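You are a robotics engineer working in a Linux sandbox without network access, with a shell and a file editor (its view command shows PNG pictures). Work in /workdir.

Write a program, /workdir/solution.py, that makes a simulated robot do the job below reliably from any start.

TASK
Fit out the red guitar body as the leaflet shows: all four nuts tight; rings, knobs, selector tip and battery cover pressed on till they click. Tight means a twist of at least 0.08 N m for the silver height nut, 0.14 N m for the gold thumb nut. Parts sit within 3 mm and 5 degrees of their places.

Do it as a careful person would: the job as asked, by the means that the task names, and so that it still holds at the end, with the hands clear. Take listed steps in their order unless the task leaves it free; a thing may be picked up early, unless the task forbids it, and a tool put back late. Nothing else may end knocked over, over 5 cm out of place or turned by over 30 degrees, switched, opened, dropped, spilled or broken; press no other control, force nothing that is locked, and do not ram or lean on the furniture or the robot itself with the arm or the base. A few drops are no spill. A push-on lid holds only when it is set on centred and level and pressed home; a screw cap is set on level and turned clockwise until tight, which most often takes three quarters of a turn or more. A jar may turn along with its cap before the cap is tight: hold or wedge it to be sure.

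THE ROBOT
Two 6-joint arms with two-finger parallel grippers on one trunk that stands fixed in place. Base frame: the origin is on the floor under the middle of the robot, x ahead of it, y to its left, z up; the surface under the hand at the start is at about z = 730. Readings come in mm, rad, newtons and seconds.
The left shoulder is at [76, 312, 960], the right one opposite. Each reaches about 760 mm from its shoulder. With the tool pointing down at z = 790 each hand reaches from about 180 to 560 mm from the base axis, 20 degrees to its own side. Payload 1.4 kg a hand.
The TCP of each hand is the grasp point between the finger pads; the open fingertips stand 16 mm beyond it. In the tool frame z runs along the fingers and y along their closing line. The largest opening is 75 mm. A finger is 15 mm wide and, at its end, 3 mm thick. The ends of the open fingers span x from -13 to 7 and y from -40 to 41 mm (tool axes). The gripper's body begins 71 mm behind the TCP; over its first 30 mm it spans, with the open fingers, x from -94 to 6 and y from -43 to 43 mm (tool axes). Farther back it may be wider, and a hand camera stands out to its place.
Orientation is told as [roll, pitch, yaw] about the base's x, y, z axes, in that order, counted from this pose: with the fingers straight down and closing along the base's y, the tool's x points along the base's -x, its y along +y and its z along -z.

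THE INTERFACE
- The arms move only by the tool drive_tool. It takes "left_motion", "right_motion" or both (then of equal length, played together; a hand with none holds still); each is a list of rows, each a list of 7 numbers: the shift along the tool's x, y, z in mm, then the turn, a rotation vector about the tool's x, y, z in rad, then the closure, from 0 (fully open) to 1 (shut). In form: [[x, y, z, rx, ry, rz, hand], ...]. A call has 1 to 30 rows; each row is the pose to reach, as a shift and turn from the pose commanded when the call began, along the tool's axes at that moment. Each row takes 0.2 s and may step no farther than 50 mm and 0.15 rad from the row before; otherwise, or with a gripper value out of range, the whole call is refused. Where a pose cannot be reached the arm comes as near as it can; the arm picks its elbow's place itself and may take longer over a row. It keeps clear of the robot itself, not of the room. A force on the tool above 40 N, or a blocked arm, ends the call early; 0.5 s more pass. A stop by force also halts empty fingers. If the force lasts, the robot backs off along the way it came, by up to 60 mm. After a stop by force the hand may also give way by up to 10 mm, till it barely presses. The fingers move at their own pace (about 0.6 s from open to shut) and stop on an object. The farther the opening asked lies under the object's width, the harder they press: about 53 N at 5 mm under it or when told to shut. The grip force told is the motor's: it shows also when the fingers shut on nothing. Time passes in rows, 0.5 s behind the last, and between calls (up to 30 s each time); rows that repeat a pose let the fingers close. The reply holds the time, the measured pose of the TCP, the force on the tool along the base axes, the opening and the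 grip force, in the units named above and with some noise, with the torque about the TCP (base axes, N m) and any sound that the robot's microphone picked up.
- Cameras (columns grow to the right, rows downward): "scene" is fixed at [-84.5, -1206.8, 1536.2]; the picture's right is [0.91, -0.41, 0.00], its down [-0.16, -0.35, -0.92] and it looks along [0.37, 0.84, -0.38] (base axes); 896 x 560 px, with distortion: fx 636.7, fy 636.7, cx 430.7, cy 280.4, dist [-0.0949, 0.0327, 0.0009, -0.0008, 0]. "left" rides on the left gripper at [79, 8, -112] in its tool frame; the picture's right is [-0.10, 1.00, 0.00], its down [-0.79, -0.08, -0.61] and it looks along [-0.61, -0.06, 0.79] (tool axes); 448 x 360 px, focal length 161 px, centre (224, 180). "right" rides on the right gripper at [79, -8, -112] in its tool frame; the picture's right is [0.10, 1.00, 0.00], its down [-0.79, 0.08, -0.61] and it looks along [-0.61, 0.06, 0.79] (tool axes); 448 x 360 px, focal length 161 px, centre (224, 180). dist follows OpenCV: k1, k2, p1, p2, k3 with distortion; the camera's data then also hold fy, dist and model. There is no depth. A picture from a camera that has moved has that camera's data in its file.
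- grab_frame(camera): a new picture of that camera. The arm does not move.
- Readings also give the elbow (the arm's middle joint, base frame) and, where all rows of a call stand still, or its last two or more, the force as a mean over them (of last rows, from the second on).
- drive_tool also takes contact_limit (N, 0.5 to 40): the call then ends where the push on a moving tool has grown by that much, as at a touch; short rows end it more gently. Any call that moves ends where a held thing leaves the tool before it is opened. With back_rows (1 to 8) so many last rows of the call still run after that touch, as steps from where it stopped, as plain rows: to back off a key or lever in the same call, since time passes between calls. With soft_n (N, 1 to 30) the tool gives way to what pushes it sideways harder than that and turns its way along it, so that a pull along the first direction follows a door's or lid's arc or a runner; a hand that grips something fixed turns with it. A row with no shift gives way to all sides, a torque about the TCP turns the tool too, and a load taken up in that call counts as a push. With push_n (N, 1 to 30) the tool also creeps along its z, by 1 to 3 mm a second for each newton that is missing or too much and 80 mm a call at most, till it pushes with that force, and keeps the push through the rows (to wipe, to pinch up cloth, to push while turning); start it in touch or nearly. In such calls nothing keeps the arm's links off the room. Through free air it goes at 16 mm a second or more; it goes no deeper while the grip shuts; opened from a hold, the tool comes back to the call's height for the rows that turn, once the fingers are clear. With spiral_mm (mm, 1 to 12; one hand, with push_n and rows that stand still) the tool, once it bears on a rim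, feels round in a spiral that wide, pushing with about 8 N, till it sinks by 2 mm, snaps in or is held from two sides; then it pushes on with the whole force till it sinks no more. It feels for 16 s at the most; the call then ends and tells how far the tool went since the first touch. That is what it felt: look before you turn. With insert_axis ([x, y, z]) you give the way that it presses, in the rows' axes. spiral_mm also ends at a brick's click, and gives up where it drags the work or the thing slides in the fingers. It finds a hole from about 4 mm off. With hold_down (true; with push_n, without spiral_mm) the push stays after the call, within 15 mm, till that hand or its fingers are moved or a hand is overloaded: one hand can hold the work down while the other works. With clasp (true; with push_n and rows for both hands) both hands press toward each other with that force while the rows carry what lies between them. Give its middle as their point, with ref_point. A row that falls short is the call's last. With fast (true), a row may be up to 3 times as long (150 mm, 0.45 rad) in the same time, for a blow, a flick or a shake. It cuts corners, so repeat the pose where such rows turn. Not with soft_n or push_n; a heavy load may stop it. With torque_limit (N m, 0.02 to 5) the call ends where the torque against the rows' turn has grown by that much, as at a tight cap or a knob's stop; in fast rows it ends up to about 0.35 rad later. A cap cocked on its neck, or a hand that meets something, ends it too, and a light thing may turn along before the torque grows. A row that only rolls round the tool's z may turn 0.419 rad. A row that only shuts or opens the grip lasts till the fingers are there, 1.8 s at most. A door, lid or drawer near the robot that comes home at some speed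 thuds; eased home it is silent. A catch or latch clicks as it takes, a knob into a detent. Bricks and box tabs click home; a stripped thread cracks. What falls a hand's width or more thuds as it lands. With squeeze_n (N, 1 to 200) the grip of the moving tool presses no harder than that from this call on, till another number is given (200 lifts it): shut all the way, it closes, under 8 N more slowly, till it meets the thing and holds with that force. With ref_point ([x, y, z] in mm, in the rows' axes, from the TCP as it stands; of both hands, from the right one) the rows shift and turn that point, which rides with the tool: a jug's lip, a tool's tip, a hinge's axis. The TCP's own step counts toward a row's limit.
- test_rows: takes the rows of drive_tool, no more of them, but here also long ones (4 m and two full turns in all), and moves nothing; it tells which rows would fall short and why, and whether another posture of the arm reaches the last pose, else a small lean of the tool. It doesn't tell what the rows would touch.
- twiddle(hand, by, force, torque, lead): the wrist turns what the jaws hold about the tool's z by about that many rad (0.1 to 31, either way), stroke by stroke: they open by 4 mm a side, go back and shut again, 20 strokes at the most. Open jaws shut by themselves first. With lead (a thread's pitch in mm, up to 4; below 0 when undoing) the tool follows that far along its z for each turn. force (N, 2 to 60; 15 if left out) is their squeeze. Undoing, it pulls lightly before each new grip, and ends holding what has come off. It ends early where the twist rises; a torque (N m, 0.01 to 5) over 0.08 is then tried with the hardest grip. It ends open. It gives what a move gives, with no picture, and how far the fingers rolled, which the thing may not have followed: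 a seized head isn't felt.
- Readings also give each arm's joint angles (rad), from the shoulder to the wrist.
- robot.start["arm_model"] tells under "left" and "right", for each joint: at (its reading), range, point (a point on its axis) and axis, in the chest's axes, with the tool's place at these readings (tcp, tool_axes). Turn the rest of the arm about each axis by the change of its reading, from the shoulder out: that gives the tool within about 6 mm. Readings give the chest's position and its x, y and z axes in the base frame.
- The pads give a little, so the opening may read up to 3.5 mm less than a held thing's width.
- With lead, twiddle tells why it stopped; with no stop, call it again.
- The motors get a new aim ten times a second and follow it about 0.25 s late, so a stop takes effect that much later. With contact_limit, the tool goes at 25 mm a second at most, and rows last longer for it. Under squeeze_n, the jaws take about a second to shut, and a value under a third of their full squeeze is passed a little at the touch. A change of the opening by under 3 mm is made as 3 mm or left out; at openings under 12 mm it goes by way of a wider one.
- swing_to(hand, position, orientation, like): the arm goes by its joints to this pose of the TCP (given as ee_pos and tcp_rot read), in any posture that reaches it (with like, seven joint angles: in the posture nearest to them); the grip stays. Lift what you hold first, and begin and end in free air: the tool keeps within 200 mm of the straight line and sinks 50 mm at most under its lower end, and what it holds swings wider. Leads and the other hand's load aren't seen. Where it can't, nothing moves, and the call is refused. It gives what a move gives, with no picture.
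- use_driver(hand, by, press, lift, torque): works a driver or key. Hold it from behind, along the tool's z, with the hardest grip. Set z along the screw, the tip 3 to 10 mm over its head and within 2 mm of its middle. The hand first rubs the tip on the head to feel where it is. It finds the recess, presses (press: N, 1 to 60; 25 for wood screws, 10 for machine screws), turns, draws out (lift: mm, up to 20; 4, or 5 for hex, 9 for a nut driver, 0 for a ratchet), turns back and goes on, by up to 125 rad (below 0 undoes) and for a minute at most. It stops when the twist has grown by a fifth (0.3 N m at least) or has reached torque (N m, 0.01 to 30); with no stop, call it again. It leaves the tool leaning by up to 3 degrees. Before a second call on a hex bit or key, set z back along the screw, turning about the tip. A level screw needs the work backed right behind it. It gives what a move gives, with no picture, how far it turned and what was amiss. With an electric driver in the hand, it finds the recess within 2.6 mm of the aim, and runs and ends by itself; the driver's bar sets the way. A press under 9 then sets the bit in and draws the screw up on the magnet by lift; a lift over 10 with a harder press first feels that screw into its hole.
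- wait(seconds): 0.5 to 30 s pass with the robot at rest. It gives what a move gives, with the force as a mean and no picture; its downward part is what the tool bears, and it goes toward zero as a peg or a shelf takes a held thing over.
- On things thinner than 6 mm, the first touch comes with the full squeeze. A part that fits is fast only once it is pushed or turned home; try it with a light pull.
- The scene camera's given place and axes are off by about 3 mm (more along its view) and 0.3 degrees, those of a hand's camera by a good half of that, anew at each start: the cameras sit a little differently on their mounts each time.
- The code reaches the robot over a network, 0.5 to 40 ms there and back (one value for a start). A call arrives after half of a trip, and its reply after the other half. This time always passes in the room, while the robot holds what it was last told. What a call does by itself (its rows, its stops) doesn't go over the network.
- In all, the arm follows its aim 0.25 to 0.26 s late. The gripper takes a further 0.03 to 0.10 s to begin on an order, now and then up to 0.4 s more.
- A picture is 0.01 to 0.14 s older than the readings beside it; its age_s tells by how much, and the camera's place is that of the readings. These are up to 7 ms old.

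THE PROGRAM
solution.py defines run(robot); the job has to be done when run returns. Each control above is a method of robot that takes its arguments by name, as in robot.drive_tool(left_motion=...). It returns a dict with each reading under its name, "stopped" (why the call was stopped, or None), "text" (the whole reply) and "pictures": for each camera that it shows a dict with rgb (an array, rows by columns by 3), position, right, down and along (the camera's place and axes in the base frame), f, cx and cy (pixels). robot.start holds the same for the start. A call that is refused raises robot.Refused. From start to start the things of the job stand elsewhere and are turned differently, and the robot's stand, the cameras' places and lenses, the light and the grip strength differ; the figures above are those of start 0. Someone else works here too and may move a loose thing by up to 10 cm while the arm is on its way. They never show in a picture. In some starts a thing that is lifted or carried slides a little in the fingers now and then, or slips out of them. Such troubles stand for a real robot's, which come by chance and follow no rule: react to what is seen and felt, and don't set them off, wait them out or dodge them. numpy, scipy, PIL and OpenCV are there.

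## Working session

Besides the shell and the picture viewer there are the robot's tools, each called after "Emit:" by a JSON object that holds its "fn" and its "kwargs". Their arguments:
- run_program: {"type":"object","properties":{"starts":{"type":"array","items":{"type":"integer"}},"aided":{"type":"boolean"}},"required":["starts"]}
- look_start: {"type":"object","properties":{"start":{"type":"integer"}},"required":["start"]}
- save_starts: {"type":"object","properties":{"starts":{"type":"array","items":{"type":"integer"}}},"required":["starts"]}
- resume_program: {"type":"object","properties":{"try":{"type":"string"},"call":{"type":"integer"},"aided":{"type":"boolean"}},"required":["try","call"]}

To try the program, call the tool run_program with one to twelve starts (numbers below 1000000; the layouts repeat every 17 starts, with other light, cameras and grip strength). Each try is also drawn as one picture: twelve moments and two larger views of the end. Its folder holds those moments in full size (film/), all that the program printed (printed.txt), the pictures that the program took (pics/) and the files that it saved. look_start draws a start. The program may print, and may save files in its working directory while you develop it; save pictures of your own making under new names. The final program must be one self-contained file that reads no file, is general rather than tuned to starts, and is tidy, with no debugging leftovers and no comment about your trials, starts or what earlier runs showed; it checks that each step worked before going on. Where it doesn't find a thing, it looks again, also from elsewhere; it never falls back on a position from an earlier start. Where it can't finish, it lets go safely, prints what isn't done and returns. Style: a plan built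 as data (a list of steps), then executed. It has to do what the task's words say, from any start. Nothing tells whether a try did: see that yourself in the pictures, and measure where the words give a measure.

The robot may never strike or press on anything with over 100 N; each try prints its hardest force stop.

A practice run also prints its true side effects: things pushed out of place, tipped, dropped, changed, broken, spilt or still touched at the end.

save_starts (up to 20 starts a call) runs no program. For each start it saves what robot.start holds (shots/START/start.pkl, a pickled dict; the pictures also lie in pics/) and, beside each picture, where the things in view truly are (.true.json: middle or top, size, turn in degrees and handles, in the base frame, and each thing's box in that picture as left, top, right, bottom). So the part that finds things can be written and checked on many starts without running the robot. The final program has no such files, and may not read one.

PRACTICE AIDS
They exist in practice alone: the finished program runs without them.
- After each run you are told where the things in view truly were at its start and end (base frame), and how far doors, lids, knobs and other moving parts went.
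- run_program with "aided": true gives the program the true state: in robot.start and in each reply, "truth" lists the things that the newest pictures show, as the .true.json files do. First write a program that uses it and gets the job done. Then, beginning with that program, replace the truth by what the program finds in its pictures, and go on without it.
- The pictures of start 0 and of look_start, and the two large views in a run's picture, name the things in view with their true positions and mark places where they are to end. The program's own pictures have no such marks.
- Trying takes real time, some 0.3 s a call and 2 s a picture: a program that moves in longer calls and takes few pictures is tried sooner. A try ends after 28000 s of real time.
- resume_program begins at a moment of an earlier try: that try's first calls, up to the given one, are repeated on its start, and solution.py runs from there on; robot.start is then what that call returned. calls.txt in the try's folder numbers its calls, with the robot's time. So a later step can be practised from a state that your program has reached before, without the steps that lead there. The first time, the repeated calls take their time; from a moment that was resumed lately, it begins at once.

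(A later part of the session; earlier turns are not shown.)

```bash
cd /workdir && cat tmp/sub.py; sed -n 150,157p dev/25_kinds.py; echo ---; sed -n 104,110p dev/40_arm.py; sed -n 158,166p dev/40_arm.py; echo ---; cat dev/45_hand.py
```

```text
def sub(f,*pairs):
    f='/workdir/'+f; s=open(f).read()
    for a,b in zip(pairs[::2],pairs[1::2]):
        assert s.count(a)==1,(f,a,s.count(a)); s=s.replace(a,b)
    open(f,'w').write(s)
def between(f,a,b,new):
    f='/workdir/'+f; s=open(f).read(); assert s.count(a)==1,(f,a,s.count(a)); i=s.index(a); j=s.index(b,i) if b else len(s)
    open(f,'w').write(s[:i]+new+s[j:])
    """These pinches, with the hand one way round and the other."""
    return [replace(pinch, axis=side * pinch.axis) for pinch in pinches for side in (-1, 1)]


def wall_pinches(centre, axis, width, reach):
    return either_way(*[Pinch(centre * axis + s * cross(Z, axis), axis, width, 4 * Z, 1, final=False) for s in (-reach, 0, reach)])


---
    The unknowns are the pose of the robot's base, each joint's offset and sag, the first joint's play, the tool's
    seat and the body's shift between its pegs. They are learnt from sightings of the body and the board.
    """

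    SPREAD = np.r_[0.01, [0.03] * 2, [0.05] * 3, 0.002, 0.002, 0.008, 0.01, 0.1, [0.3] * 3, [0.002] * 3, 0.3, 0.3, 0.001]
    USUAL = np.r_[np.zeros(6), 0.001, 0, 0.01, 0.02, -0.5, np.zeros(9)]
    BASE_SPREAD = np.array([30, 30, 3, 0.01, 0.01, 0.1])
        basis, T = self.basis(q, lag), self.tool(q, lag)
        back = np.kron(np.eye(2), self.body[:3, :3].T)
        joints = back @ self.chain.jacobian(self.true_joints(q, lag), apply(self.body, origin))
        seat = carry(T[:3, 3], origin) @ np.kron(np.eye(2), T[:3, :3])
        wobble = joints * [8e-4, 8e-4, 8e-4, 2e-3, 2e-3, 2e-3]
        away = -carry(np.zeros(3), origin)
        return np.c_[away @ back, joints @ basis, seat, away[:, [0, 1, 5]] * on_body], wobble @ wobble.T + spread(0.2, 5e-4)

    def doubt(self, q, lag, origin=np.zeros(3), on_body=False):
---


# ---------------------------------------------------------------- driving a hand

SAFE_Z = 56.0  # over the body's top face, nothing of the job stands this high
PARKED = np.array([-0.75, 0.05, 1.75, 1.35, 1.57, 0.0])
SHAKE = np.array([1, 1, -1, 1, 1, 1])  # the joints swing so that they move the tool little
MILD = np.repeat([1.15, -1.05, 0.92, -0.8], 2)  # a shake's rows, in shares of the joints' friction
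THOROUGH = np.repeat([1.35, -1.24, 1.13, -1.02, 0.91, -0.8], 2)
MOST_STRAIN = np.array([0.21, 0.125])  # how far (rad) the shoulder and the wrist can be strained before they stall
HAND_CORNERS = np.array([[x, y, z] for x, z in ((7, 16), (-6, 16), (-94, -71), (100, -100)) for y in (-40, 40)], float)


class Trouble(Exception):
    """A step did not go as it should."""


class Hand:
    """One arm with its gripper and camera. Poses are the true ones, in the guitar body's frame."""

    def __init__(self, robot, side):
        self.robot, self.side = robot, side
        self.geometry = Geometry(robot.start, side)
        self.chain = self.geometry.chain
        self.opening, self.load = FULL_OPENING, None
        self.hold = self.grasp = None  # the load's pose in the tool's frame: as last seen, and as it was taken
        self.clicks, self.ground = 0, None
        self.bias = np.eye(4)  # what the last picture added to the pose that the geometry gives
        self.take(robot.start)
        self.aim, self.trim, self.backlash = self.q, np.zeros(6), 0.0

    def take(self, reply):
        self.reply = reply
        self.q = self.chain.inverse(read_pose(reply, self.side))
        self.width = reply[self.side + "_width"]
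        self.listen(reply)

    def listen(self, reply):
        heard = str(reply.get("heard"))
        self.clicks += ("snap" in heard or "click" in heard) - ("pop" in heard)
        note(tag="text", text=extra(reply.get("text", "")))

    @property
    def lag(self):
        """How far each joint trails its command; for the first, to which side its play is taken up."""
        return np.r_[self.backlash, (self.aim - self.q)[1:]]

    @property
    def lead(self):
        """What has to be added to the joints' commands so that they rest where they should."""
        return self.trim - DROOP * self.chain.gravity(self.q) / STIFFNESS

    @property
    def pose(self):
        return self.bias @ self.geometry.tool(self.q, self.lag)

    @property
    def shoulder(self):
        return apply(inv(self.geometry.body), self.chain.shoulder)

    def joints(self, goal):
        """The joint angles for a pose; at the end of the arm's reach the tool leans a little to get there."""
        axis = unit(cross(goal[:3, 3] - self.shoulder, Z))
        for lean in np.arange(0, 0.3, 0.005):
            q = self.geometry.joints(inv(self.bias) @ nudge(goal, np.r_[0, 0, 0, lean * axis]))
            if q[2] > 0.49 and self.chain.room(q) > -0.1:
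                return np.clip(q, self.chain.low + 0.035, self.chain.high - 0.035)
        raise Trouble("a pose was out of reach")

    def play(self, path, **options):
        """Run through these joint angles, one a row. False if the robot stopped on the way."""
        closure = 1 - self.opening / FULL_OPENING
        for i in range(0, len(path), 24):
            back = inv(self.chain.forward(self.aim))
            steps = [back @ self.chain.forward(q) for q in path[i:i + 24]]
            rows = [[*T[:3, 3].tolist(), *rotvec(T[:3, :3]).tolist(), closure] for T in steps]
            try:
                self.take(self.robot.drive_tool(**{self.side + "_motion": rows}, **options))
            except self.robot.Refused as refusal:
                raise Trouble("a move was refused") from refusal
            self.aim = path[i + len(rows) - 1]
            self.backlash = np.interp(self.aim[0] - self.q[0], [-0.005, -0.003, 0.003, 0.005], [-0.006, 0, 0, 0.006])
            if self.reply["stopped"] or "out of reach" in self.reply["text"]:
                self.relax()
                return False
        return True

    def relax(self):
        """Command the pose that the hand is in, so that it presses on nothing."""
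        self.aim, side = self.q, self.side
        with contextlib.suppress(self.robot.Refused):
            self.take(self.robot.swing_to(hand=side, position=self.reply[side + "_ee_pos"],
                                          orientation=self.reply[side + "_tcp_rot"],
                                          like=self.reply[side + "_joint angles"]))

    def grip(self, opening, **options):
        self.opening = float(np.clip(opening, 0, FULL_OPENING))
        return self.play([self.aim], **options)

    def paced(self, path, step=40.0, turn=0.11):
        """Commands that lead along a path of joint angles in spite of the friction, with a gentle start and end."""
        path = np.array([self.q, *path])
        poses = [self.chain.forward(q) for q in path]
        moves = np.array([twist_to(a, b) for a, b in zip(poses, poses[1:])])
        cost = np.maximum(np.linalg.norm(moves[:, :3], axis=1) / step, np.linalg.norm(moves[:, 3:], axis=1) / turn)
        done = np.r_[0, np.cumsum(cost + 1e-6)]
        n = int(np.ceil(done[-1])) + 1
        share = np.cumsum(np.minimum(np.minimum(np.arange(n) + 0.5, n - 0.5 - np.arange(n)), 1))
        rows = np.array([np.interp(np.r_[0, share] / share[-1] * done[-1], done, column) for column in path.T]).T
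        return [q + self.lead + self.chain.friction(q) * np.clip(move / 0.01, -1, 1)
                for q, move in zip(rows[1:], np.diff(rows, axis=0))]

    def line(self, start, goal, n=6):
        twist = twist_to(start, goal)
        return [self.joints(nudge(start, twist * t)) for t in np.linspace(0, 1, n + 1)[1:]]

    def lowest(self, T):
        points = HAND_CORNERS if self.load is None else np.vstack([HAND_CORNERS, apply(self.hold, self.load.kind.corners)])
        return apply(T, points)[:, 2].min()

    def headroom(self, T, floor=SAFE_Z):
        """How far the hand at this pose stays over a floor and over the things that stand fixed on the bench."""
        above = self.ground.clearance(self.geometry, T[None], self.opening)[1, 0] if self.ground else np.inf
        return min(self.lowest(T) - floor, above)

    def travel(self, goal, rest=2):
        """Go through free air, high over the work; the goal is a pose or joint angles."""
        far = goal.ndim == 1 or np.linalg.norm(twist_to(self.pose, goal) * [1, 1, 0, 60, 60, 60]) > 30
        if far:
            self.bias = np.eye(4)
        end, path = goal if goal.ndim == 1 else self.joints(goal), []
        for q in np.linspace(self.q, end, 13 * far):
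            T = self.geometry.tool(q)
            with contextlib.suppress(Trouble):
                path.append(q if self.headroom(T) > 0 else self.joints(raised(T, -self.headroom(T))))
        if not self.play(self.in_rows(self.paced(path + [end]) + [end + self.lead] * rest)):
            raise Trouble("the arm was stopped on its way")
        if far and rest:
            self.relax()

    def rise(self, height):
        self.glide(raised(self.pose, height), shake=(), step=8)

    def glide(self, goal, force=None, shake=MILD, step=5.0):
        """Go straight to a pose, leading each joint by its friction, and shake the joints to rest on it; gives the miss."""
        start = self.pose
        way = twist_to(start, goal)
        n = int(max(np.linalg.norm(way[:3]) / step, np.linalg.norm(way[3:]) / 0.06)) + 1
        line = np.array([self.q, *self.line(start, goal, n)])
        friction = self.chain.friction(line[-1])
        path = list(line[1:] + friction * np.clip(np.diff(line, axis=0) * n / 0.002, -1, 1))
        path += [line[-1] + share * SHAKE * friction for share in (*shake, 0)] if len(shake) else path[-1:] * 2
        if not self.play(self.in_rows(np.array(path) + self.lead + (0 if force is None else self.strain(force)))):
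            raise Trouble("the hand was stopped")
        return twist_to(goal, self.pose)

    def settle(self, goal, within=0.8):
        """Come to rest on a pose in free air, learning what the joints fall short by."""
        for slack in (1, 1.15, 1.3, 1.5, 2):
            miss = self.glide(goal, shake=THOROUGH, step=10)
            limit = 0.5 * self.chain.friction(self.q)
            self.trim = np.clip(self.trim + 0.2 * (self.joints(goal) - self.q), -limit, limit)
            if np.linalg.norm(miss[:3] * [1, 1, 0.4]) < slack * within:
                break

    def come_down(self, goal, height, within):
        """Go down to a pose from over it, anew if the hand misses it; gives the miss."""
        for attempt in range(4):
            if attempt or np.linalg.norm(twist_to(goal, self.pose) * [1, 1, 0, 40, 40, 40]) > 2 * within:
                self.settle(raised(goal, height), within)
            miss = self.glide(goal)[:3]
            if np.linalg.norm(miss) > within + 0.5:
                miss = self.glide(goal, shake=1.15 * MILD)[:3]
            if np.linalg.norm(miss) < within + 1.5:
                break
        return miss

    def rates(self):
        """How the TCP moves with each joint."""
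        return self.geometry.body[:3, :3].T @ self.chain.jacobian(self.q)[:3]

    def dip(self, depth):
        """Go down (or up) a little by the shoulder alone, which alone keeps its line in spite of the friction."""
        turn, aim = -depth / self.rates()[2, 1], self.aim.copy()
        aim[1] = (self.q + self.lead + np.sign(turn) * self.chain.friction(self.q))[1]
        if not self.play([aim + share * turn * np.eye(6)[1] for share in np.linspace(0, 1, int(abs(depth) / 2.5) + 2)]):
            raise Trouble("the hand was stopped")

    def over(self, goal, height):
        """The pose from which a dip by this height ends on the goal."""
        way = self.rates()[:, 1]
        return frame(goal[:3, 3] + way * height / way[2], goal[:3, :3])

    def circle(self, start, centre, turn, force=0.0):
        """Turn the tool about the upright line through the centre; gives the twist that it is left with."""
        n = int(abs(turn) / 0.11) + 1
        line = np.array([self.joints(about(centre, t) @ start) for t in np.linspace(0, turn, n + 1)])
        friction = np.array([self.chain.friction(q) for q in line])
        path = line + friction * np.clip(np.gradient(line, axis=0) * n / abs(turn) / 0.04, -1, 1) + self.lead
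        if force:
            path += [self.strain(-force * Z, apply(inv(start), centre), q) for q in line]
        if not self.play(self.in_rows([*path, path[-1]])):
            raise Trouble("the hand was stopped in a turn")
        return self.reply[self.side + "_wrist_torque"][2]

    def wiggle(self, force=2.0, size=3.0, rows=12):
        """Push down with the shoulder and the elbow, and stir the wrist so that the load slides into a hole."""
        strain, friction = self.strain(-force * Z), self.chain.friction(self.q)
        aim = self.q + self.lead + strain + friction * np.sign(strain) * [0, 1, 0, 0, 0, 0]
        turns = np.arange(rows) * np.pi / 2.5
        stir = size * np.sin(np.linspace(0.5, np.pi, rows))[:, None] ** 0.5 * 0.8 * friction
        stir *= np.c_[np.zeros((rows, 3)), np.cos(turns), np.sin(turns), 0.7 * np.cos(1.6 * turns)]
        self.play(self.in_rows(aim + stir))

    def strain(self, force, point=None, q=None):
        """How far each joint's command has to lead so that a point of the tool pushes with this force."""
        q = self.q if q is None else q
        point = point if point is not None else np.zeros(3) if self.load is None else self.hold[:3, 3]
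        jacobian = self.chain.jacobian(q, apply(self.chain.forward(q), point))[:3]
        return jacobian.T @ (self.geometry.body[:3, :3] @ force) / (1000 * STIFFNESS)

    def pushing(self, force, point):
        """The strain for a downward push, which leans toward the forearm as far as the weak wrist needs it."""
        straight, aside = self.strain(-force * Z, point), np.array([self.strain(way, point) for way in (X, Y)])
        excess = straight[3:5] - np.clip(straight[3:5], -MOST_STRAIN[1], MOST_STRAIN[1])
        strain = straight - np.linalg.solve(aside[:, 3:5].T, excess) @ aside
        return strain * min(1, MOST_STRAIN[0] / np.abs(strain[:3]).max())

    def press(self, most, point=None):
        """Push down harder and harder, up to this force or till there is a click, and ease off."""
        rest, last, clicks = self.q + self.lead, self.pushing(2, point), self.clicks
        for force in np.arange(14, most + 1, 6):
            strain = self.pushing(force, point)
            if not self.play(self.in_rows([*(rest + np.linspace(last, strain, 5)[1:]), rest + strain, rest + strain])):
                say(f"    press {force} stopped {last_stop()}")
                return
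            last = strain
            say(f"    press {force} {reading(self)} strain {strain * 100}")
            if self.clicks > clicks:
                break
        self.play(self.in_rows(rest + np.linspace(last, self.pushing(2, point), 6)[1:]))
        say(f"    eased {reading(self)}")

    def in_rows(self, path):
        """The path, with steps that are too long for a row cut up."""
        rows, last = [], self.aim
        for q in path:
            move = twist_to(self.chain.forward(last), self.chain.forward(q))
            n = int(max(np.linalg.norm(move[:3]) / 42, np.linalg.norm(move[3:]) / 0.13)) + 1
            rows += list(np.linspace(last, q, n + 1)[1:])
            last = q
        return rows

    def look(self):
        reply = self.robot.grab_frame(camera=self.side)
        picture = reply["pictures"][self.side]
        self.listen(reply)
        self.bias = np.eye(4)
        T = self.pose
        pieces = hand_pieces(self.width) + ([(self.load.kind.shape, self.hold)] if self.load else [])
        view = View(picture, T @ self.geometry.mount, [(shape, T @ local) for shape, local in pieces])
        view.tool = T
        note(tag="view", view=view)
        return view

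    def align(self, view, marks):
        """Put the hand and its picture into the frame of marks that were seen at this pose."""
        self.bias = inv(marks)
        view.move(self.bias)

    def gaze(self, target, distance, tilt, turn=0.0, lean=0.0):
        """The tool pose from which the camera sees the target clear of the fingers."""
        out = target - self.shoulder
        R = rot(np.arctan2(out[1], out[0]) * Z) @ rot(lean * X) @ rot(-tilt * Y) @ rot(turn * Z) @ DOWN
        return frame(target - R @ (self.geometry.mount[:3, 3] + distance * unit(np.array([-0.17, 0, 1]))), R)

    def reachable_gaze(self, target, distance, tilt=0.0, turn=0.0, lean=0.0, floor=SAFE_Z):
        """The gaze nearest to the one asked that the arm can take, or None."""
        for more in (0, 0.15, -0.15, 0.3, -0.3, 0.45, 0.6, 0.75, 0.9):
            for farther in (0, 25, 50, 80):
                T = self.gaze(target, distance + farther, tilt + more, turn, lean)
                if self.chain.room(self.geometry.rough_joints(T)) > 0.08 and self.headroom(T, floor) > 0:
                    return T
        return None

    def sees(self, T, points):
        """Whether the camera at this tool pose sees these points past the body and the open fingers."""
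        eye = apply(T, self.geometry.mount[:3, 3])
        screens = FIXTURES + [(shape, T @ local) for shape, local in hand_pieces(FULL_OPENING)]
        return not any(shape.blocks(apply(inv(pose), points), apply(inv(pose), eye)).any() for shape, pose in screens)

    def peek(self, gaze, target, n=150000):
        """The gaze, or if the body hides the target from there, a pose that is turned in any way and sees round it."""
        if self.sees(gaze, target[None]):
            return gaze
        R, mount = Rotation.from_quat(RANDOM.normal(size=(n, 4))).as_matrix(), self.geometry.mount
        rays = np.c_[RANDOM.uniform(-0.8, 0.8, (n, 2)), np.ones(n)]
        sights = RANDOM.uniform(150, 300, (n, 1)) * unit(rays)
        T = np.tile(np.eye(4), (n, 1, 1))
        T[:, :3, :3], T[:, :3, 3] = R, target - (R @ apply(mount, sights)[..., None])[..., 0]
        usable = (R[:, 2, 2] < -0.2) & (T[:, 2, 3] > SAFE_Z) & (self.chain.room(self.geometry.rough_joints(T)) > 0.08)
        order = np.argsort(np.linalg.norm(sights, axis=1) * np.linalg.norm(rays, axis=1) ** 0.5)
        spots = target + np.array([0 * X, 25 * X, -25 * X])
        return next((T[i] for i in order[usable[order]][:2000] if self.sees(T[i], spots) and self.headroom(T[i], 10) > 30), gaze)
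```

```bash
cd /workdir && cat dev/55_plan.py
```

```text
# ---------------------------------------------------------------- planning grasps

PEGS = [(-180, 9), (-145, -121), (3, -98), (89, -115), (171, 102), (35, 100), (-122, 131)]
STANDS = [(247, -45, 16, 0), (322, -50, 8, 0)]  # x, y, radius, top
STOPS = [(330, 0), (350, 120), (350, -120), (400, 230), (400, -230), (430, 340), (430, -340)]  # in the base frame
NEAREST = 295.0  # nothing is set down nearer to the robot than this
EASY_REACH = 560.0  # so far from a shoulder, a part can be taken however it is turned
MOVE_COST = 5.0
HOPELESS = 18.0  # a grasp that costs more is not tried
LEAST_ROOM = 4.5  # how far each finger has to stand off a part before it closes
GRAZE = 1.5  # how far a grasp may eat into the margins if there is no better one
NUT_ROOM = 6.0  # how far each finger stands off a nut between strokes


class Ground:
    """The height of whatever the hand must keep off, as a map, and the tool poses that have failed."""

    CELL, CORNER, SIZE = 1.5, np.array([-690.0, -480.0]), (920, 560)

    def __init__(self, parts, failed=()):
        self.failed = failed
        self.map = np.full(self.SIZE[::-1], TABLE_Z - BODY_Z, np.float32)
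        self.add(BOARD, BOARD_Z - BODY_Z)
        self.add(OUTLINE, 0)
        for body in (body for hollow in HOLLOWS for body in hollow.solids):
            self.add(body.corners[:, :2], body.corners[:, 2].min(), np.minimum)
        self.add_parts(part for part in parts if part.fitted)
        self.bearing = cv2.erode(self.map, np.ones((3, 3), np.uint8))
        self.add_parts(part for part in parts if not part.fitted)
        for a, b in zip(OUTLINE, np.roll(OUTLINE, -1, 0)):
            self.add(np.vstack([circle(2.5, *a, 8), circle(2.5, *b, 8)]), 0)
        for body in POSTS.solids:
            self.add(body.corners[:, :2], body.corners[:, 2].max())
        for x, y, r, top in [(x, y, 7.5, -13) for x, y in PEGS] + STANDS:
            self.add(circle(r, x, y), top)
        for y in range(LEAFLET_Y - 10, 300, 5):
            self.add(rectangle(2 * LEAFLET_X, 200, 0, y + 100), (y - LEAFLET_Y) * LEAFLET_SLOPE)
        self.maps = np.array([cv2.dilate(self.map, cv2.getStructuringElement(cv2.MORPH_ELLIPSE, (n, n))) + margin
                              for n, margin in ((5, 1.5), (3, 0.8), (13, 4.0), (7, 0.8))])

    def cells(self, xy):
        return np.clip(((xy - self.CORNER) / self.CELL).round(), 0, np.subtract(self.SIZE, 1)).astype(np.int32)

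    def add(self, points, top, merge=np.maximum):
        cells = cv2.convexHull(self.cells(points))[:, 0]
        (i, j), (k, m) = cells.min(0), cells.max(0) + 1
        window = self.map[j:m, i:k]
        inside = cv2.fillPoly(np.zeros(window.shape, np.uint8), [cells - [i, j]], 1) > 0
        window[inside] = merge(window[inside], top)

    def add_parts(self, parts):
        for part in parts:
            for body in part.kind.shape.solids:
                points = apply(part.pose, body.corners)
                self.add(points[:, :2], points[:, 2].max())

    def height(self, xy):
        cells = self.cells(xy)
        return self.map[cells[..., 1], cells[..., 0]]

    def floor(self, xy):
        """The height that surely bears a thing at these places."""
        cells = self.cells(xy)
        return self.bearing[cells[..., 1], cells[..., 0]]

    def clearance(self, geometry, poses, width):
        """How far each pose of a hand that is open so wide stays above everything: with scant and with ample margins."""
        points = hand_at(width, geometry.mount[1, 3]) @ poses[:, :3, :3].transpose(0, 2, 1) + poses[:, None, :3, 3]
        i, j = self.cells(points[..., :2]).transpose(2, 0, 1)
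        return np.array([(points[..., 2] - self.maps[HAND_TIP + ample, j, i]).min(1) for ample in (0, 2)])

    def opening(self, geometry, tool, width):
        """The widest useful opening round a part for which there is room."""
        widths = np.minimum(width + 2 * np.linspace(LEAST_ROOM, 9, 4), FULL_OPENING)
        above = np.minimum(self.clearance(geometry, np.array([tool] * len(widths)), widths)[0], 0)
        return widths[np.minimum.accumulate(above) >= above[0] - 0.3].max()

    def ways(self, points, shoulders):
        """For each cell, how far a thing with these points about its middle has to be slid to get to a shoulder."""
        n = int(np.abs(points[:, :2]).max() / self.CELL) + 1
        outline = cv2.convexHull((points[:, :2] / self.CELL + n).round().astype(np.int32))
        stencil = cv2.fillPoly(np.zeros((2 * n + 1,) * 2, np.uint8), [outline], 1)
        free = cv2.dilate(self.map, cv2.erode(stencil, None)) < points[:, 2].min() + 2
        xy = np.stack(np.meshgrid(*map(np.arange, self.SIZE)), -1) * self.CELL + self.CORNER
        way = np.minimum(np.min([np.linalg.norm(xy - shoulder[:2], axis=2) for shoulder in shoulders], 0), EASY_REACH)
        reached = way < EASY_REACH
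        for _ in range(600):
            way += self.CELL * ~reached
            reached |= cv2.dilate((reached & free).view(np.uint8), None) > 0
        return way

    def rests(self, kind, body, ups):
        """Poses with one of these axes up in which a part could be set down on the board, clear of all and near the robot."""
        room = cv2.distanceTransform((self.map == BOARD_Z - BODY_Z).astype(np.uint8), cv2.DIST_L2, 3) * self.CELL
        xy = np.stack(np.meshgrid(*[np.arange(0, n, 4) for n in self.SIZE]), -1).reshape(-1, 2) * self.CELL + self.CORNER
        ahead = apply(body, at_height(xy, 0))[:, :2]
        worth = np.where(ahead[:, 0] > NEAREST, 4 * np.minimum(room[::4, ::4].ravel(), kind.radius + 30), -np.inf)
        for i in {(worth - np.linalg.norm(ahead - anchor, axis=1)).argmax() for anchor in STOPS}:
            for up in ups:
                for yaw in np.arange(0, 2 / kind.turns, 1 / 8) * np.pi if up[2] else np.arange(8) * np.pi / 4:
                    pose = resting(kind, rot(yaw * Z) @ turn_onto(up, Z), np.r_[xy[i], BOARD_Z - BODY_Z])
                    cells = self.cells(apply(pose, kind.shape.edges[:, :3])[:, :2])
                    if room[cells[:, 1], cells[:, 0]].min() > 6:
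                        yield pose


def pose_costs(hand, ground, poses, width, drop=0.0, graze=GRAZE, spare=0.06, room=LEAST_ROOM, cant_limit=0.6):
    """What speaks against each tool pose (inf if it can't be taken), and how much higher it has to stay."""
    shape, T = poses.shape[:-2], poses.reshape(-1, 4, 4)
    width = np.broadcast_to(width, shape).ravel()
    cost, lift = np.full(len(T), np.inf), np.zeros(len(T))
    cant, tilt = np.abs(T[:, 2, 1]), np.arccos(np.clip(-T[:, 2, 2], -1, 1))
    i = np.flatnonzero((cant < cant_limit) & (tilt < 1.25))
    q = np.array([hand.geometry.rough_joints(frame(z * Z) @ T[i]) for z in (0, 30)])
    slack = hand.chain.room(q).min(0)
    i, elbow, slack = i[slack > spare], q[0, slack > spare, 2], slack[slack > spare]
    openings = (width[i], np.minimum(width[i] + 2 * room, FULL_OPENING))
    scant, ample = np.min([ground.clearance(hand.geometry, T[i], w) for w in openings], 0)
    lift[i] = np.clip(-scant, 0, drop)
    short = np.maximum(-scant - drop, 0)
    total = 0.06 / np.minimum(slack, 0.3) + 1.5 * tilt[i] ** 2 + 6 * cant[i] ** 2 + 0.3 * lift[i] + 1.5 * short
    total += 5 * np.maximum(short - GRAZE, 0)
    total += 0.3 / (elbow - 0.3) ** 2  # a straight arm is hard to steer finely
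    total += 0.3 / (1 + np.maximum(scant, 0)) + 0.4 * np.clip(-ample - lift[i], 0, 4)
    for F in ground.failed:
        turned = (1 - np.abs(T[i, :3, 1] @ F[:3, 1])) / 0.1 + (1 - T[i, :3, 2] @ F[:3, 2]) / 0.03
        total += 4 * np.exp(-((T[i, :3, 3] - F[:3, 3]) ** 2).sum(1) / 20 ** 2 - turned)
    cost[i] = np.where(short <= graze, total, np.inf)
    return cost.reshape(shape), lift.reshape(shape)


def squared(kind, pose):
    """The same pose, but a round part is spun so that its y lies level."""
    if not kind.round or abs(pose[2, 2]) > 0.9999:
        return pose
    y = unit(cross(Z, pose[:3, 2]))
    return frame(pose[:3, 3], np.c_[cross(y, pose[:3, 2]), y, pose[:3, 2]])


def grasp_costs(hands, ground, kind, pose, **limits):
    """The cost of each hand's each grasp of a part at this pose, and the tool's pose for it."""
    g = kind.grasps
    T = (squared(kind, pose) @ kind.alike)[:, None] @ g.poses
    cost = np.array([pose_costs(hand, ground, T, g.width, **limits)[0] for hand in hands])
    return cost.min(1), T[cost.argmin(1), np.arange(len(g.cost))]


@dataclass
class Move:
    """One pick and place: the hand, the tool's pose at the part, the width of the hold, and where the part goes."""
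    hand: "Hand"
    tool: np.ndarray
    width: float
    target: np.ndarray
    final: bool


def plan_move(hands, ground, part, step, goal, taker=None, move_cost=MOVE_COST):
    """The first move of the cheapest way to bring a part to its goal, with stops on the board if need be."""
    kind, g = part.kind, part.kind.grasps
    take, tools = grasp_costs(hands, ground, kind, part.pose, graze=2 * GRAZE)
    take = np.where(take < HOPELESS, take + g.cost, np.inf) + [[0 if taker in (None, hand) else 2] for hand in hands]
    leaning = np.arccos(np.clip(np.abs(g.poses[:, 2, 2]) if kind.two_sided else -g.poses[:, 2, 2], -1, 1))
    there = np.minimum(grasp_costs(hands, ground, kind, goal, drop=step.drop, graze=0.2)[0],
                       grasp_costs(hands, ground, kind, goal, drop=step.drop, graze=2 * GRAZE, spare=0.02)[0] + 8)
    onward = np.where(g.final, 1.5 * there + g.cost + (18 if step.clicks else 9) * leaning ** 2, np.inf)
    if not np.isfinite(onward.min()):
        raise Trouble(f"the place of the {kind.name} is out of reach")
    ways = [(take + onward + (0 if part.upright else np.inf), None)]
    stops = []
    if np.isfinite(take.min()) and ways[0][0].min() > move_cost + 3:
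        for pose in ground.rests(kind, hands[0].geometry.body, kind.rests):
            cost = grasp_costs(hands, ground, kind, pose)[0]
            aslant = np.min([cost[:, like] + 0.4 * abs(slant) for slant, like in kind.toppled.items()], 0)
            stops.append((pose, cost + g.cost, aslant if pose[2, 2] > 0.9 else cost + 3))
        between = np.full_like(onward, np.inf)
        for _ in range(4 if stops else 0):
            totals = np.array([put + (again + (np.minimum(onward, between) if pose[2, 2] > 0.9 else between)).min()
                               for pose, again, put in stops]) + move_cost
            between = totals.min(0)
            ways.append((take + between, totals.argmin(0)))
    cost, which = min(ways, key=lambda way: way[0].min())
    say(f"    plan {cost.min():.1f} take {take.min():.1f} onward {onward.min():.1f} stops {len(stops)}")
    if not np.isfinite(cost.min()):
        return None
    h, j = np.unravel_index(cost.argmin(), cost.shape)
    return Move(hands[h], tools[h, j], g.width[j], goal if which is None else stops[which[h, j]][0], which is None)


def plan_stroke(hands, ground, nut):
    """The hand, the tool's first pose and the angle of the best stroke that turns a nut clockwise."""
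    g, best = nut.kind.grasps, (np.inf, None)
    tools = (nut.seat @ nut.kind.alike[:ROUND])[::-1, None] @ g.poses
    for hand in hands:
        worst = cost = pose_costs(hand, ground, tools, g.width, graze=0.2, spare=0.08, room=NUT_ROOM)[0]
        for steps in range(1, ROUND // 2 + 1):
            worst = np.maximum(worst, np.roll(cost, -steps, 0))
            total = worst + 1.5 * g.cost + 12 / steps
            if total.min() < best[0]:
                best = (total.min(), (hand, tools[np.unravel_index(total.argmin(), total.shape)], 2 * np.pi * steps / ROUND))
    return best[1]


def top_of(part, side=np.zeros(3)):
    """A point on a part's top face, as near to its middle (shifted to this side) as may be."""
    points, normals = apply(part.pose, part.kind.skin), unit(part.kind.facing) @ part.pose[2, :3]
    points = points[normals > normals.max() - 0.1]
    points = points[part.kind.shape.gap(apply(inv(part.pose), points + 6 * Z)) > 3]
    far = np.linalg.norm((points - part.place - side)[:, :2], axis=1)
    first = points[(far - 0.5 * points[:, 2]).argmin()]
    return points[np.linalg.norm(points - first, axis=1) < 6].mean(0)


def plan_touch(hands, ground, point, shift=np.zeros(3)):
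    """The cost, the hand and the tool's pose with which shut fingers best touch a point and follow it by a shift."""
    best, tips = (np.inf, None, None), np.array([[-7.5, 0, 16], [0, 0, 16], [7, 0, 16]])
    way = np.array([frame(shift * share + Z) for share in np.linspace(0, 1, 5 if shift.any() else 1)])

    def costs(hand, tools, graze):
        return pose_costs(hand, ground, way[:, None] @ tools, 0.0, graze=graze, spare=0.01, room=0, cant_limit=0.9)[0].max(0)

    for hand in hands:
        tools = frame(R=DOWN)[None]
        for size, n in ((2.0, 3000), (0.25, 400), (0.1, 300), (0.04, 200)):
            tools = tools[np.arange(n) % len(tools)]
            R = Rotation.from_rotvec(RANDOM.normal(size=(n, 3)) * size * (np.arange(n) >= 10)[:, None]).as_matrix() @ tools[:, :3, :3]
            tip = tips[(R[:, 2] @ tips.T + [0.5, 0, 0.5]).argmin(1)]
            tools[:, :3, :3], tools[:, :3, 3] = R, point - (R @ tip[..., None])[..., 0]
            tools = tools[np.argsort(costs(hand, tools, 40))[:10]]
        cost = costs(hand, tools, 2 * GRAZE)
        best = min(best, (cost.min(), hand, tools[cost.argmin()]), key=lambda entry: entry[0])
    return best


def plan_slide(hands, ground, part):
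    """The shift, the hand and the tool's pose with which to slide a part that can't be taken where it lies; or None."""
    skin, heights = apply(part.pose, part.kind.skin), cv2.erode(ground.map, np.ones((3, 3), np.uint8))
    way_left, options, best = ground.ways(skin - part.place * [1, 1, 0], [hand.shoulder for hand in hands]), [], (np.inf, None)
    for length, heading in itertools.product((6, 11, 20, 40, 70, 150), np.arange(12) * np.pi / 6):
        shift = length * rot(heading * Z) @ X
        swept, end = skin + np.linspace(0, 1, 12)[1:, None, None] * shift, part.place + shift
        brink = min((end[:2] - TABLE.min(0)).min(), (TABLE.max(0) - end[:2]).min())
        if brink > 12 and (heights[tuple(ground.cells(swept[..., :2]).T[::-1])].T < swept[..., 2] + 2).all():
            take = (grasp_costs(hands, ground, part.kind, frame(shift) @ part.pose)[0] + part.kind.grasps.cost).min()
            options.append((min(take, 10 + way_left[tuple(ground.cells(end[:2])[::-1])] / 15) + length / 60 + 40 / brink, shift))
    for cost, shift in sorted(options, key=lambda option: option[0]):
        for side in (0 * X, part.kind.radius * unit(shift)):
            if cost < best[0]:
                effort, hand, tool = plan_touch(hands, ground, top_of(part, side), shift)
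                best = min(best, (cost + effort + 2 * side.any(), (shift, hand, tool)), key=lambda entry: entry[0])
    return best[1]
```

```bash
cd /workdir && cat dev/60_see.py
```

```text
# ---------------------------------------------------------------- recognising and locating the parts

NET_WIDTHS = (20, 32, 40, 40)
NET_DOWN, NET_UP = (1, 2, 2, 1), (0, 1, 1)  # the residual layers at each level


def recognise(rgb):
    """Label a picture at half its size with a small U-shaped convolutional net.

    The channels are the chance of each kind of part, that of any part, and how far up
    its own axis (0 to 1) the part's visible surface is.
    """
    stream = io.BytesIO(zlib.decompress(base64.b85decode("".join(NET_WEIGHTS.split()))))

    def layer(x, n, size=1):
        scale, bias = np.frombuffer(stream.read(4 * n), "<f2").reshape(2, n).astype(np.float32)
        weights = np.frombuffer(stream.read(size * size * x.shape[2] * n), np.int8).reshape(size, size, -1, n) * scale
        padded = np.pad(x, [(size // 2,) * 2] * 2 + [(0, 0)])
        return bias + sum(padded[i:i + len(x), j:j + x.shape[1]] @ weights[i, j] for i, j in np.ndindex(size, size))

    def residual(x, times):
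        for _ in range(times):
            x = x + np.maximum(layer(x, x.shape[2], 3), 0)
        return x

    x = np.sqrt(np.pad(rgb, [(0, -n % 16) for n in rgb.shape[:2]] + [(0, 0)], "edge") / np.float32(255)) * 4 - 2.4
    levels = []
    for n, times in zip(NET_WIDTHS, NET_DOWN):
        x = np.concatenate([x[i::2, j::2] for i, j in np.ndindex(2, 2)], 2)
        x = residual(np.maximum(layer(x, n, 1 if levels else 3), 0), times)
        levels.append(x)
    for skip, times in zip(levels[-2::-1], NET_UP):
        x = residual(skip + layer(x, skip.shape[2]).repeat(2, 0).repeat(2, 1), times)
    x = layer(x, len(KINDS) + 2)[:rgb.shape[0] // 2, :rgb.shape[1] // 2]
    odds = np.exp(x[..., :-1] - x[..., :-1].max(2, keepdims=True))
    chance = odds[..., 1:] / odds.sum(2, keepdims=True)
    return np.dstack([chance, chance.sum(2), x[..., -1]])


class Chart:
    """How strongly each kind of part has been seen on each spot of the bench; near and new pictures count most."""

    CELL = 4.0

    def __init__(self, ground, body):
        axes = [np.arange(a, a + n * ground.CELL, self.CELL) for a, n in zip(ground.CORNER, ground.SIZE)]
        self.xy = np.stack(np.meshgrid(*axes), -1)
        self.height = ground.height(self.xy)
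        on_table = ((self.xy > TABLE.min(0)) & (self.xy < TABLE.max(0))).all(2)
        self.bench = on_table & (self.height < 1) & (self.xy @ body[0, :2] + body[0, 3] > TRUNK_CORNER[0] + 50)
        self.seen = np.zeros((*self.height.shape, len(KINDS)), np.float32)
        self.weight = np.zeros(self.height.shape, np.float32)

    def add(self, view, screens):
        points = np.dstack([self.xy, self.height + 7])
        distance = np.linalg.norm(points - view.eye, axis=2)
        ok = self.bench & (distance < np.minimum(480, 2.8 * (view.eye[2] - self.height)))
        ok[ok] = view.shows(points[ok], 4, screens)
        weight = (200 / distance[ok]) ** 4
        self.weight[ok] = np.minimum(self.weight[ok], 0.6) + weight
        i, j = np.clip(view.project(points[ok])[0] / 2, 0, view.size / 2 - 1).astype(int).T
        self.seen[ok] += (weight / self.weight[ok])[:, None] * (view.labels[j, i, :len(KINDS)] - self.seen[ok])

    def forget(self, kind, place, radius):
        near = np.linalg.norm(self.xy - place[:2], axis=2) < radius
        self.seen[near, KINDS.index(kind)], self.weight[near] = 0, np.minimum(self.weight[near], 0.1)

    def expect(self, part):
        """Enter a part that has just been set down."""
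        near = np.linalg.norm(self.xy - part.place[:2], axis=2) < np.sqrt(part.kind.area / np.pi)
        self.seen[near], self.weight[near] = np.eye(len(KINDS))[KINDS.index(part.kind)], 0.6

    def spots(self, kind, taken, n):
        """The n likeliest places of this kind, away from those that are taken."""
        sigma = 0.5 * kind.radius + 3
        mass = cv2.GaussianBlur(self.seen[..., KINDS.index(kind)], (0, 0), sigma / self.CELL)
        mass *= 2 * np.pi * (sigma ** 2 + 0.25 * kind.radius ** 2) / kind.area
        found = []
        for i in range(len(taken) + n):
            peak = np.unravel_index(mass.argmax(), mass.shape)
            spot = taken[i][:2] if i < len(taken) else self.xy[peak]
            if i >= len(taken) and mass[peak] > 0.1:
                found.append(np.r_[spot, self.height[peak]])
            mass[np.linalg.norm(self.xy - spot, axis=2) < kind.radius + 14] = 0
        return found


class Likeness:
    """How well a part at given poses matches some pictures: their labels (up to 1) and their edges (as much again)."""

    def __init__(self, kind, views, place):
        self.kind, self.looks = kind, []
        z = kind.skin[:, 2]
        self.level = (z - kind.bottom) / (kind.top - kind.bottom) if kind.gold is None else z > kind.gold
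        for view in views:
            labels = view.labels
            own, other = labels[..., KINDS.index(kind)], labels[..., -2] - labels[..., KINDS.index(kind)]
            uv = np.stack(np.meshgrid(*[np.arange(0.5, n, 2) for n in view.size]), -1)
            middle, depth = view.project(place)
            near = np.linalg.norm(uv - middle, axis=2) < (1.5 * kind.radius + 30) * view.f / depth
            rays, clear = view.rays(uv[near]), np.zeros(own.shape, np.float32)
            beyond = view.eye + rays * ((place[2] + 1 - view.eye[2]) / np.minimum(rays[:, 2], -0.05))[:, None]
            clear[near] = view.shows(beyond, 0, FIXTURES[:1], kind.shape)
            gain = 2 * own + other - 1
            cue = (own * (not kind.two_sided), labels[..., -1]) if kind.gold is None else ((own + other) * clear, view.gold)
            labels = np.dstack([np.where(clear > 0, gain, 0.6 * np.maximum(gain, 0)), *cue, clear])
            self.looks.append((view, labels, np.linalg.norm(view.eye - place) ** -2))

    def __call__(self, R, p, blur=None):
        total = sum(weight * (self.filling(view, labels, R, p) + (self.edges(view, labels, R, p, blur) if blur else 0))
                    for view, labels, weight in self.looks)
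        return total / sum(weight for _, _, weight in self.looks)

    def of(self, pose):
        return self(pose[None, :3, :3], pose[None, :3, 3], 0.5)[0]

    def filling(self, view, labels, R, p):
        kind = self.kind
        points = kind.skin @ R.transpose(0, 2, 1) + p[:, None]
        area = np.maximum((unit(view.eye - p)[:, None] @ R)[:, 0] @ kind.facing.T, 0) / kind.area
        uv = view.project(points)[0]
        gain, trust, level, _ = sample(labels, uv / 2 - 0.25).transpose(2, 0, 1)
        area *= in_sight(view, points, uv)
        return (area * (gain - 1.2 * trust * np.abs(level - self.level))).sum(1)

    def edges(self, view, labels, R, p, blur):
        eye = ((view.eye - p)[:, None] @ R)[:, 0]
        e = self.kind.shape.edges
        seen = self.kind.edge_sights[(unit(eye) @ SIGHTS.T).argmax(1)]
        sight = unit(eye[:, None] - e[:, :3])
        f1, f2 = (sight * e[:, 6:9]).sum(-1), (sight * e[:, 9:12]).sum(-1)
        seen = seen & np.where(e[:, 12] > 0, f1 * f2 < 0, np.maximum(f1, f2) > 0.12)
        i, j = np.nonzero(seen)
        points = (R[i] @ e[j, :3, None])[..., 0] + p[i]
        uv = view.project(points)[0]
        along = view.project(points + 0.1 * (R[i] @ e[j, 3:6, None])[..., 0])[0] - uv
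        weight = e[j, 13] * np.linalg.norm(along, axis=1) * in_sight(view, points, uv)
        weight *= sample_list(labels, uv / 2 - 0.25)[:, 3]
        xx, xy, yy = sample_list(view.slopes(blur), uv).T
        dx, dy = unit(along).T
        step = np.maximum(xx * dy * dy - 2 * xy * dx * dy + yy * dx * dx - 0.5 * (xx * dx * dx + 2 * xy * dx * dy + yy * dy * dy), 0)
        found = np.sqrt(step)
        usual = self.kind.edge_length * view.f / np.linalg.norm(view.eye - p, axis=1) * 0.1
        return 2 * np.bincount(i, weight * (found - 0.3), len(R)) / usual


def gilding(kind, view, pose):
    """The share of a part's visible surface that has the colour of gold."""
    points = apply(pose, kind.skin)
    area = np.maximum(kind.facing @ (unit(view.eye - pose[:3, 3]) @ pose[:3, :3]), 0) * view.shows(points)
    return area @ sample_list(view.gold, view.project(points)[0] / 2 - 0.25)[:, 0] / (area.sum() + 1e-3)


def sample_list(image, uv):
    padded = np.pad(uv, [(0, -len(uv) % 256), (0, 0)])
    return sample(image, padded.reshape(-1, 256, 2)).reshape(len(padded), -1)[:len(uv)] if len(uv) else np.zeros((0, image.shape[2]))


def in_sight(view, points, uv):
    """Which of these points lie in the picture and not behind the board's edge."""
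    share = np.clip((BOARD_Z - BODY_Z - points[..., 2:]) / (view.eye[2] - points[..., 2:]), 0, 1)
    crossing = points[..., :2] + share * (view.eye[:2] - points[..., :2])
    behind = (share[..., 0] > 0.005) & ((crossing > BOARD.min(0)) & (crossing < BOARD.max(0))).all(-1)
    return ((uv > 0) & (uv < view.size)).all(-1) & ~behind


def evolve(value, R, p, shifts, turns, blurs, size=60):
    """A random search for the pose of the highest value: from these poses, along these shifts and turns, in ever smaller steps."""
    for i, blur in enumerate(blurs):
        best, scale = np.argsort(-value(R, p, blur))[np.arange(size) % 5], 0.72 ** i * (np.arange(size) >= 5)[:, None]
        shift, turn = (scale * RANDOM.normal(size=(size, len(ways))) @ np.array(ways) for ways in (shifts, turns))
        R, p = Rotation.from_rotvec(turn).as_matrix() @ R[best], p[best] + shift
    values = value(R, p, blurs[-1])
    return frame(p[values.argmax()], R[values.argmax()])


def locate(kind, views, ground, spot, leaning=True):
    """The pose of a part near a spot that the pictures show best: flat, or leaning on something."""
    likeness = Likeness(kind, views, spot)
    feet = np.vstack([kind.corners, kind.skin[::3]])

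    def gaps(R, p):
        points = feet @ R.transpose(0, 2, 1) + p[:, None]
        return points[..., 2] - ground.floor(points[..., :2])

    def standing(R, p, blur):
        p[:, 2] -= gaps(R, p).min(1)
        return likeness(R, p, blur)

    def free(R, p, blur):
        gap = gaps(R, p)
        return likeness(R, p, blur) - 0.04 * np.maximum(gap.min(1), 0) + 0.4 * np.minimum(gap + 0.5, 0).mean(1)

    def rated(pose, unlikely=0.0):
        R, p = pose[None, :3, :3], pose[None, :3, 3]
        gap = gaps(R, p)[0]
        borne = apply(pose, feet[gap < max(gap.min(), 0) + 1.5])[:, :2].astype(np.float32)
        tipping = -cv2.pointPolygonTest(cv2.convexHull(borne), pose[:2, 3].tolist(), True)
        return free(R, p, 0.5)[0] - np.clip(0.03 * (tipping - 1), 0, 0.25) - unlikely, pose

    def leant(pose, slants):
        """The best pose near one that is turned by these shares of the likely slant about its own axes."""
        turns = pose[:3, :3].T / np.maximum(kind.levers, 17)[:, None]
        R = Rotation.from_rotvec(17 * slants @ turns).as_matrix() @ pose[:3, :3]
        p = pose[:3, 3] + RANDOM.normal(size=(len(R), 3)) * 3
        pose = evolve(free, R, p, 2 * np.eye(3), 4 * turns, (None, None, 1.2, 1.2, 1.2))
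        pose = fit(views, kind.shape, pose, spread([2, 2, 1.2], 0.15), (3, 2, 2)).pose
        slant = min(angle(pose[:3, :3] @ up, Z) for up in kind.lies)
        return [rated(pose, 0.06)] if slant * kind.radius > 2.5 else []

    def best(n):
        return [pose for _, pose in sorted(found, key=lambda entry: -entry[0])[:n]]

    found = []
    for up in (up for up in kind.lies if up[2] >= 0 or not kind.plain):
        for quarter in range(1 if kind.round and abs(up[2]) == 1 else 2 if kind.turns == 2 else 4):
            R = np.array([rot(yaw * Z) @ turn_onto(up, Z) for yaw in (quarter + np.arange(200) / 200) * np.pi / 2])
            p = spot + RANDOM.normal(size=(len(R), 3)) * (5 + 0.1 * kind.radius)
            found.append(rated(evolve(standing, R, p, 3 * np.eye(3), [0.25 * Z], (None, None, None, 1.2, 1.2, 0.5, 0.5, 0.5))))
    for pose in best(2 * leaning):
        for axis, side in itertools.product(np.eye(3)[np.argsort(np.abs(pose[2, :3]))[:2]], (-1, 1)):
            found += leant(pose, RANDOM.uniform(0.15, 1, (300, 1)) * (side * axis + RANDOM.normal(size=(300, 3)) * 0.35))
    for pose in best(3 * leaning):
        found += leant(pose, RANDOM.normal(size=(300, 3)) * 0.25)
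    pose = best(1)[0]
    if kind.turns > 1:
        return pose
    return max((pose, pose @ frame(R=rot(np.pi * Z))), key=lambda T: fit(views, kind.shape, T, spread(1, 0.015), (3, 2)).found)
```

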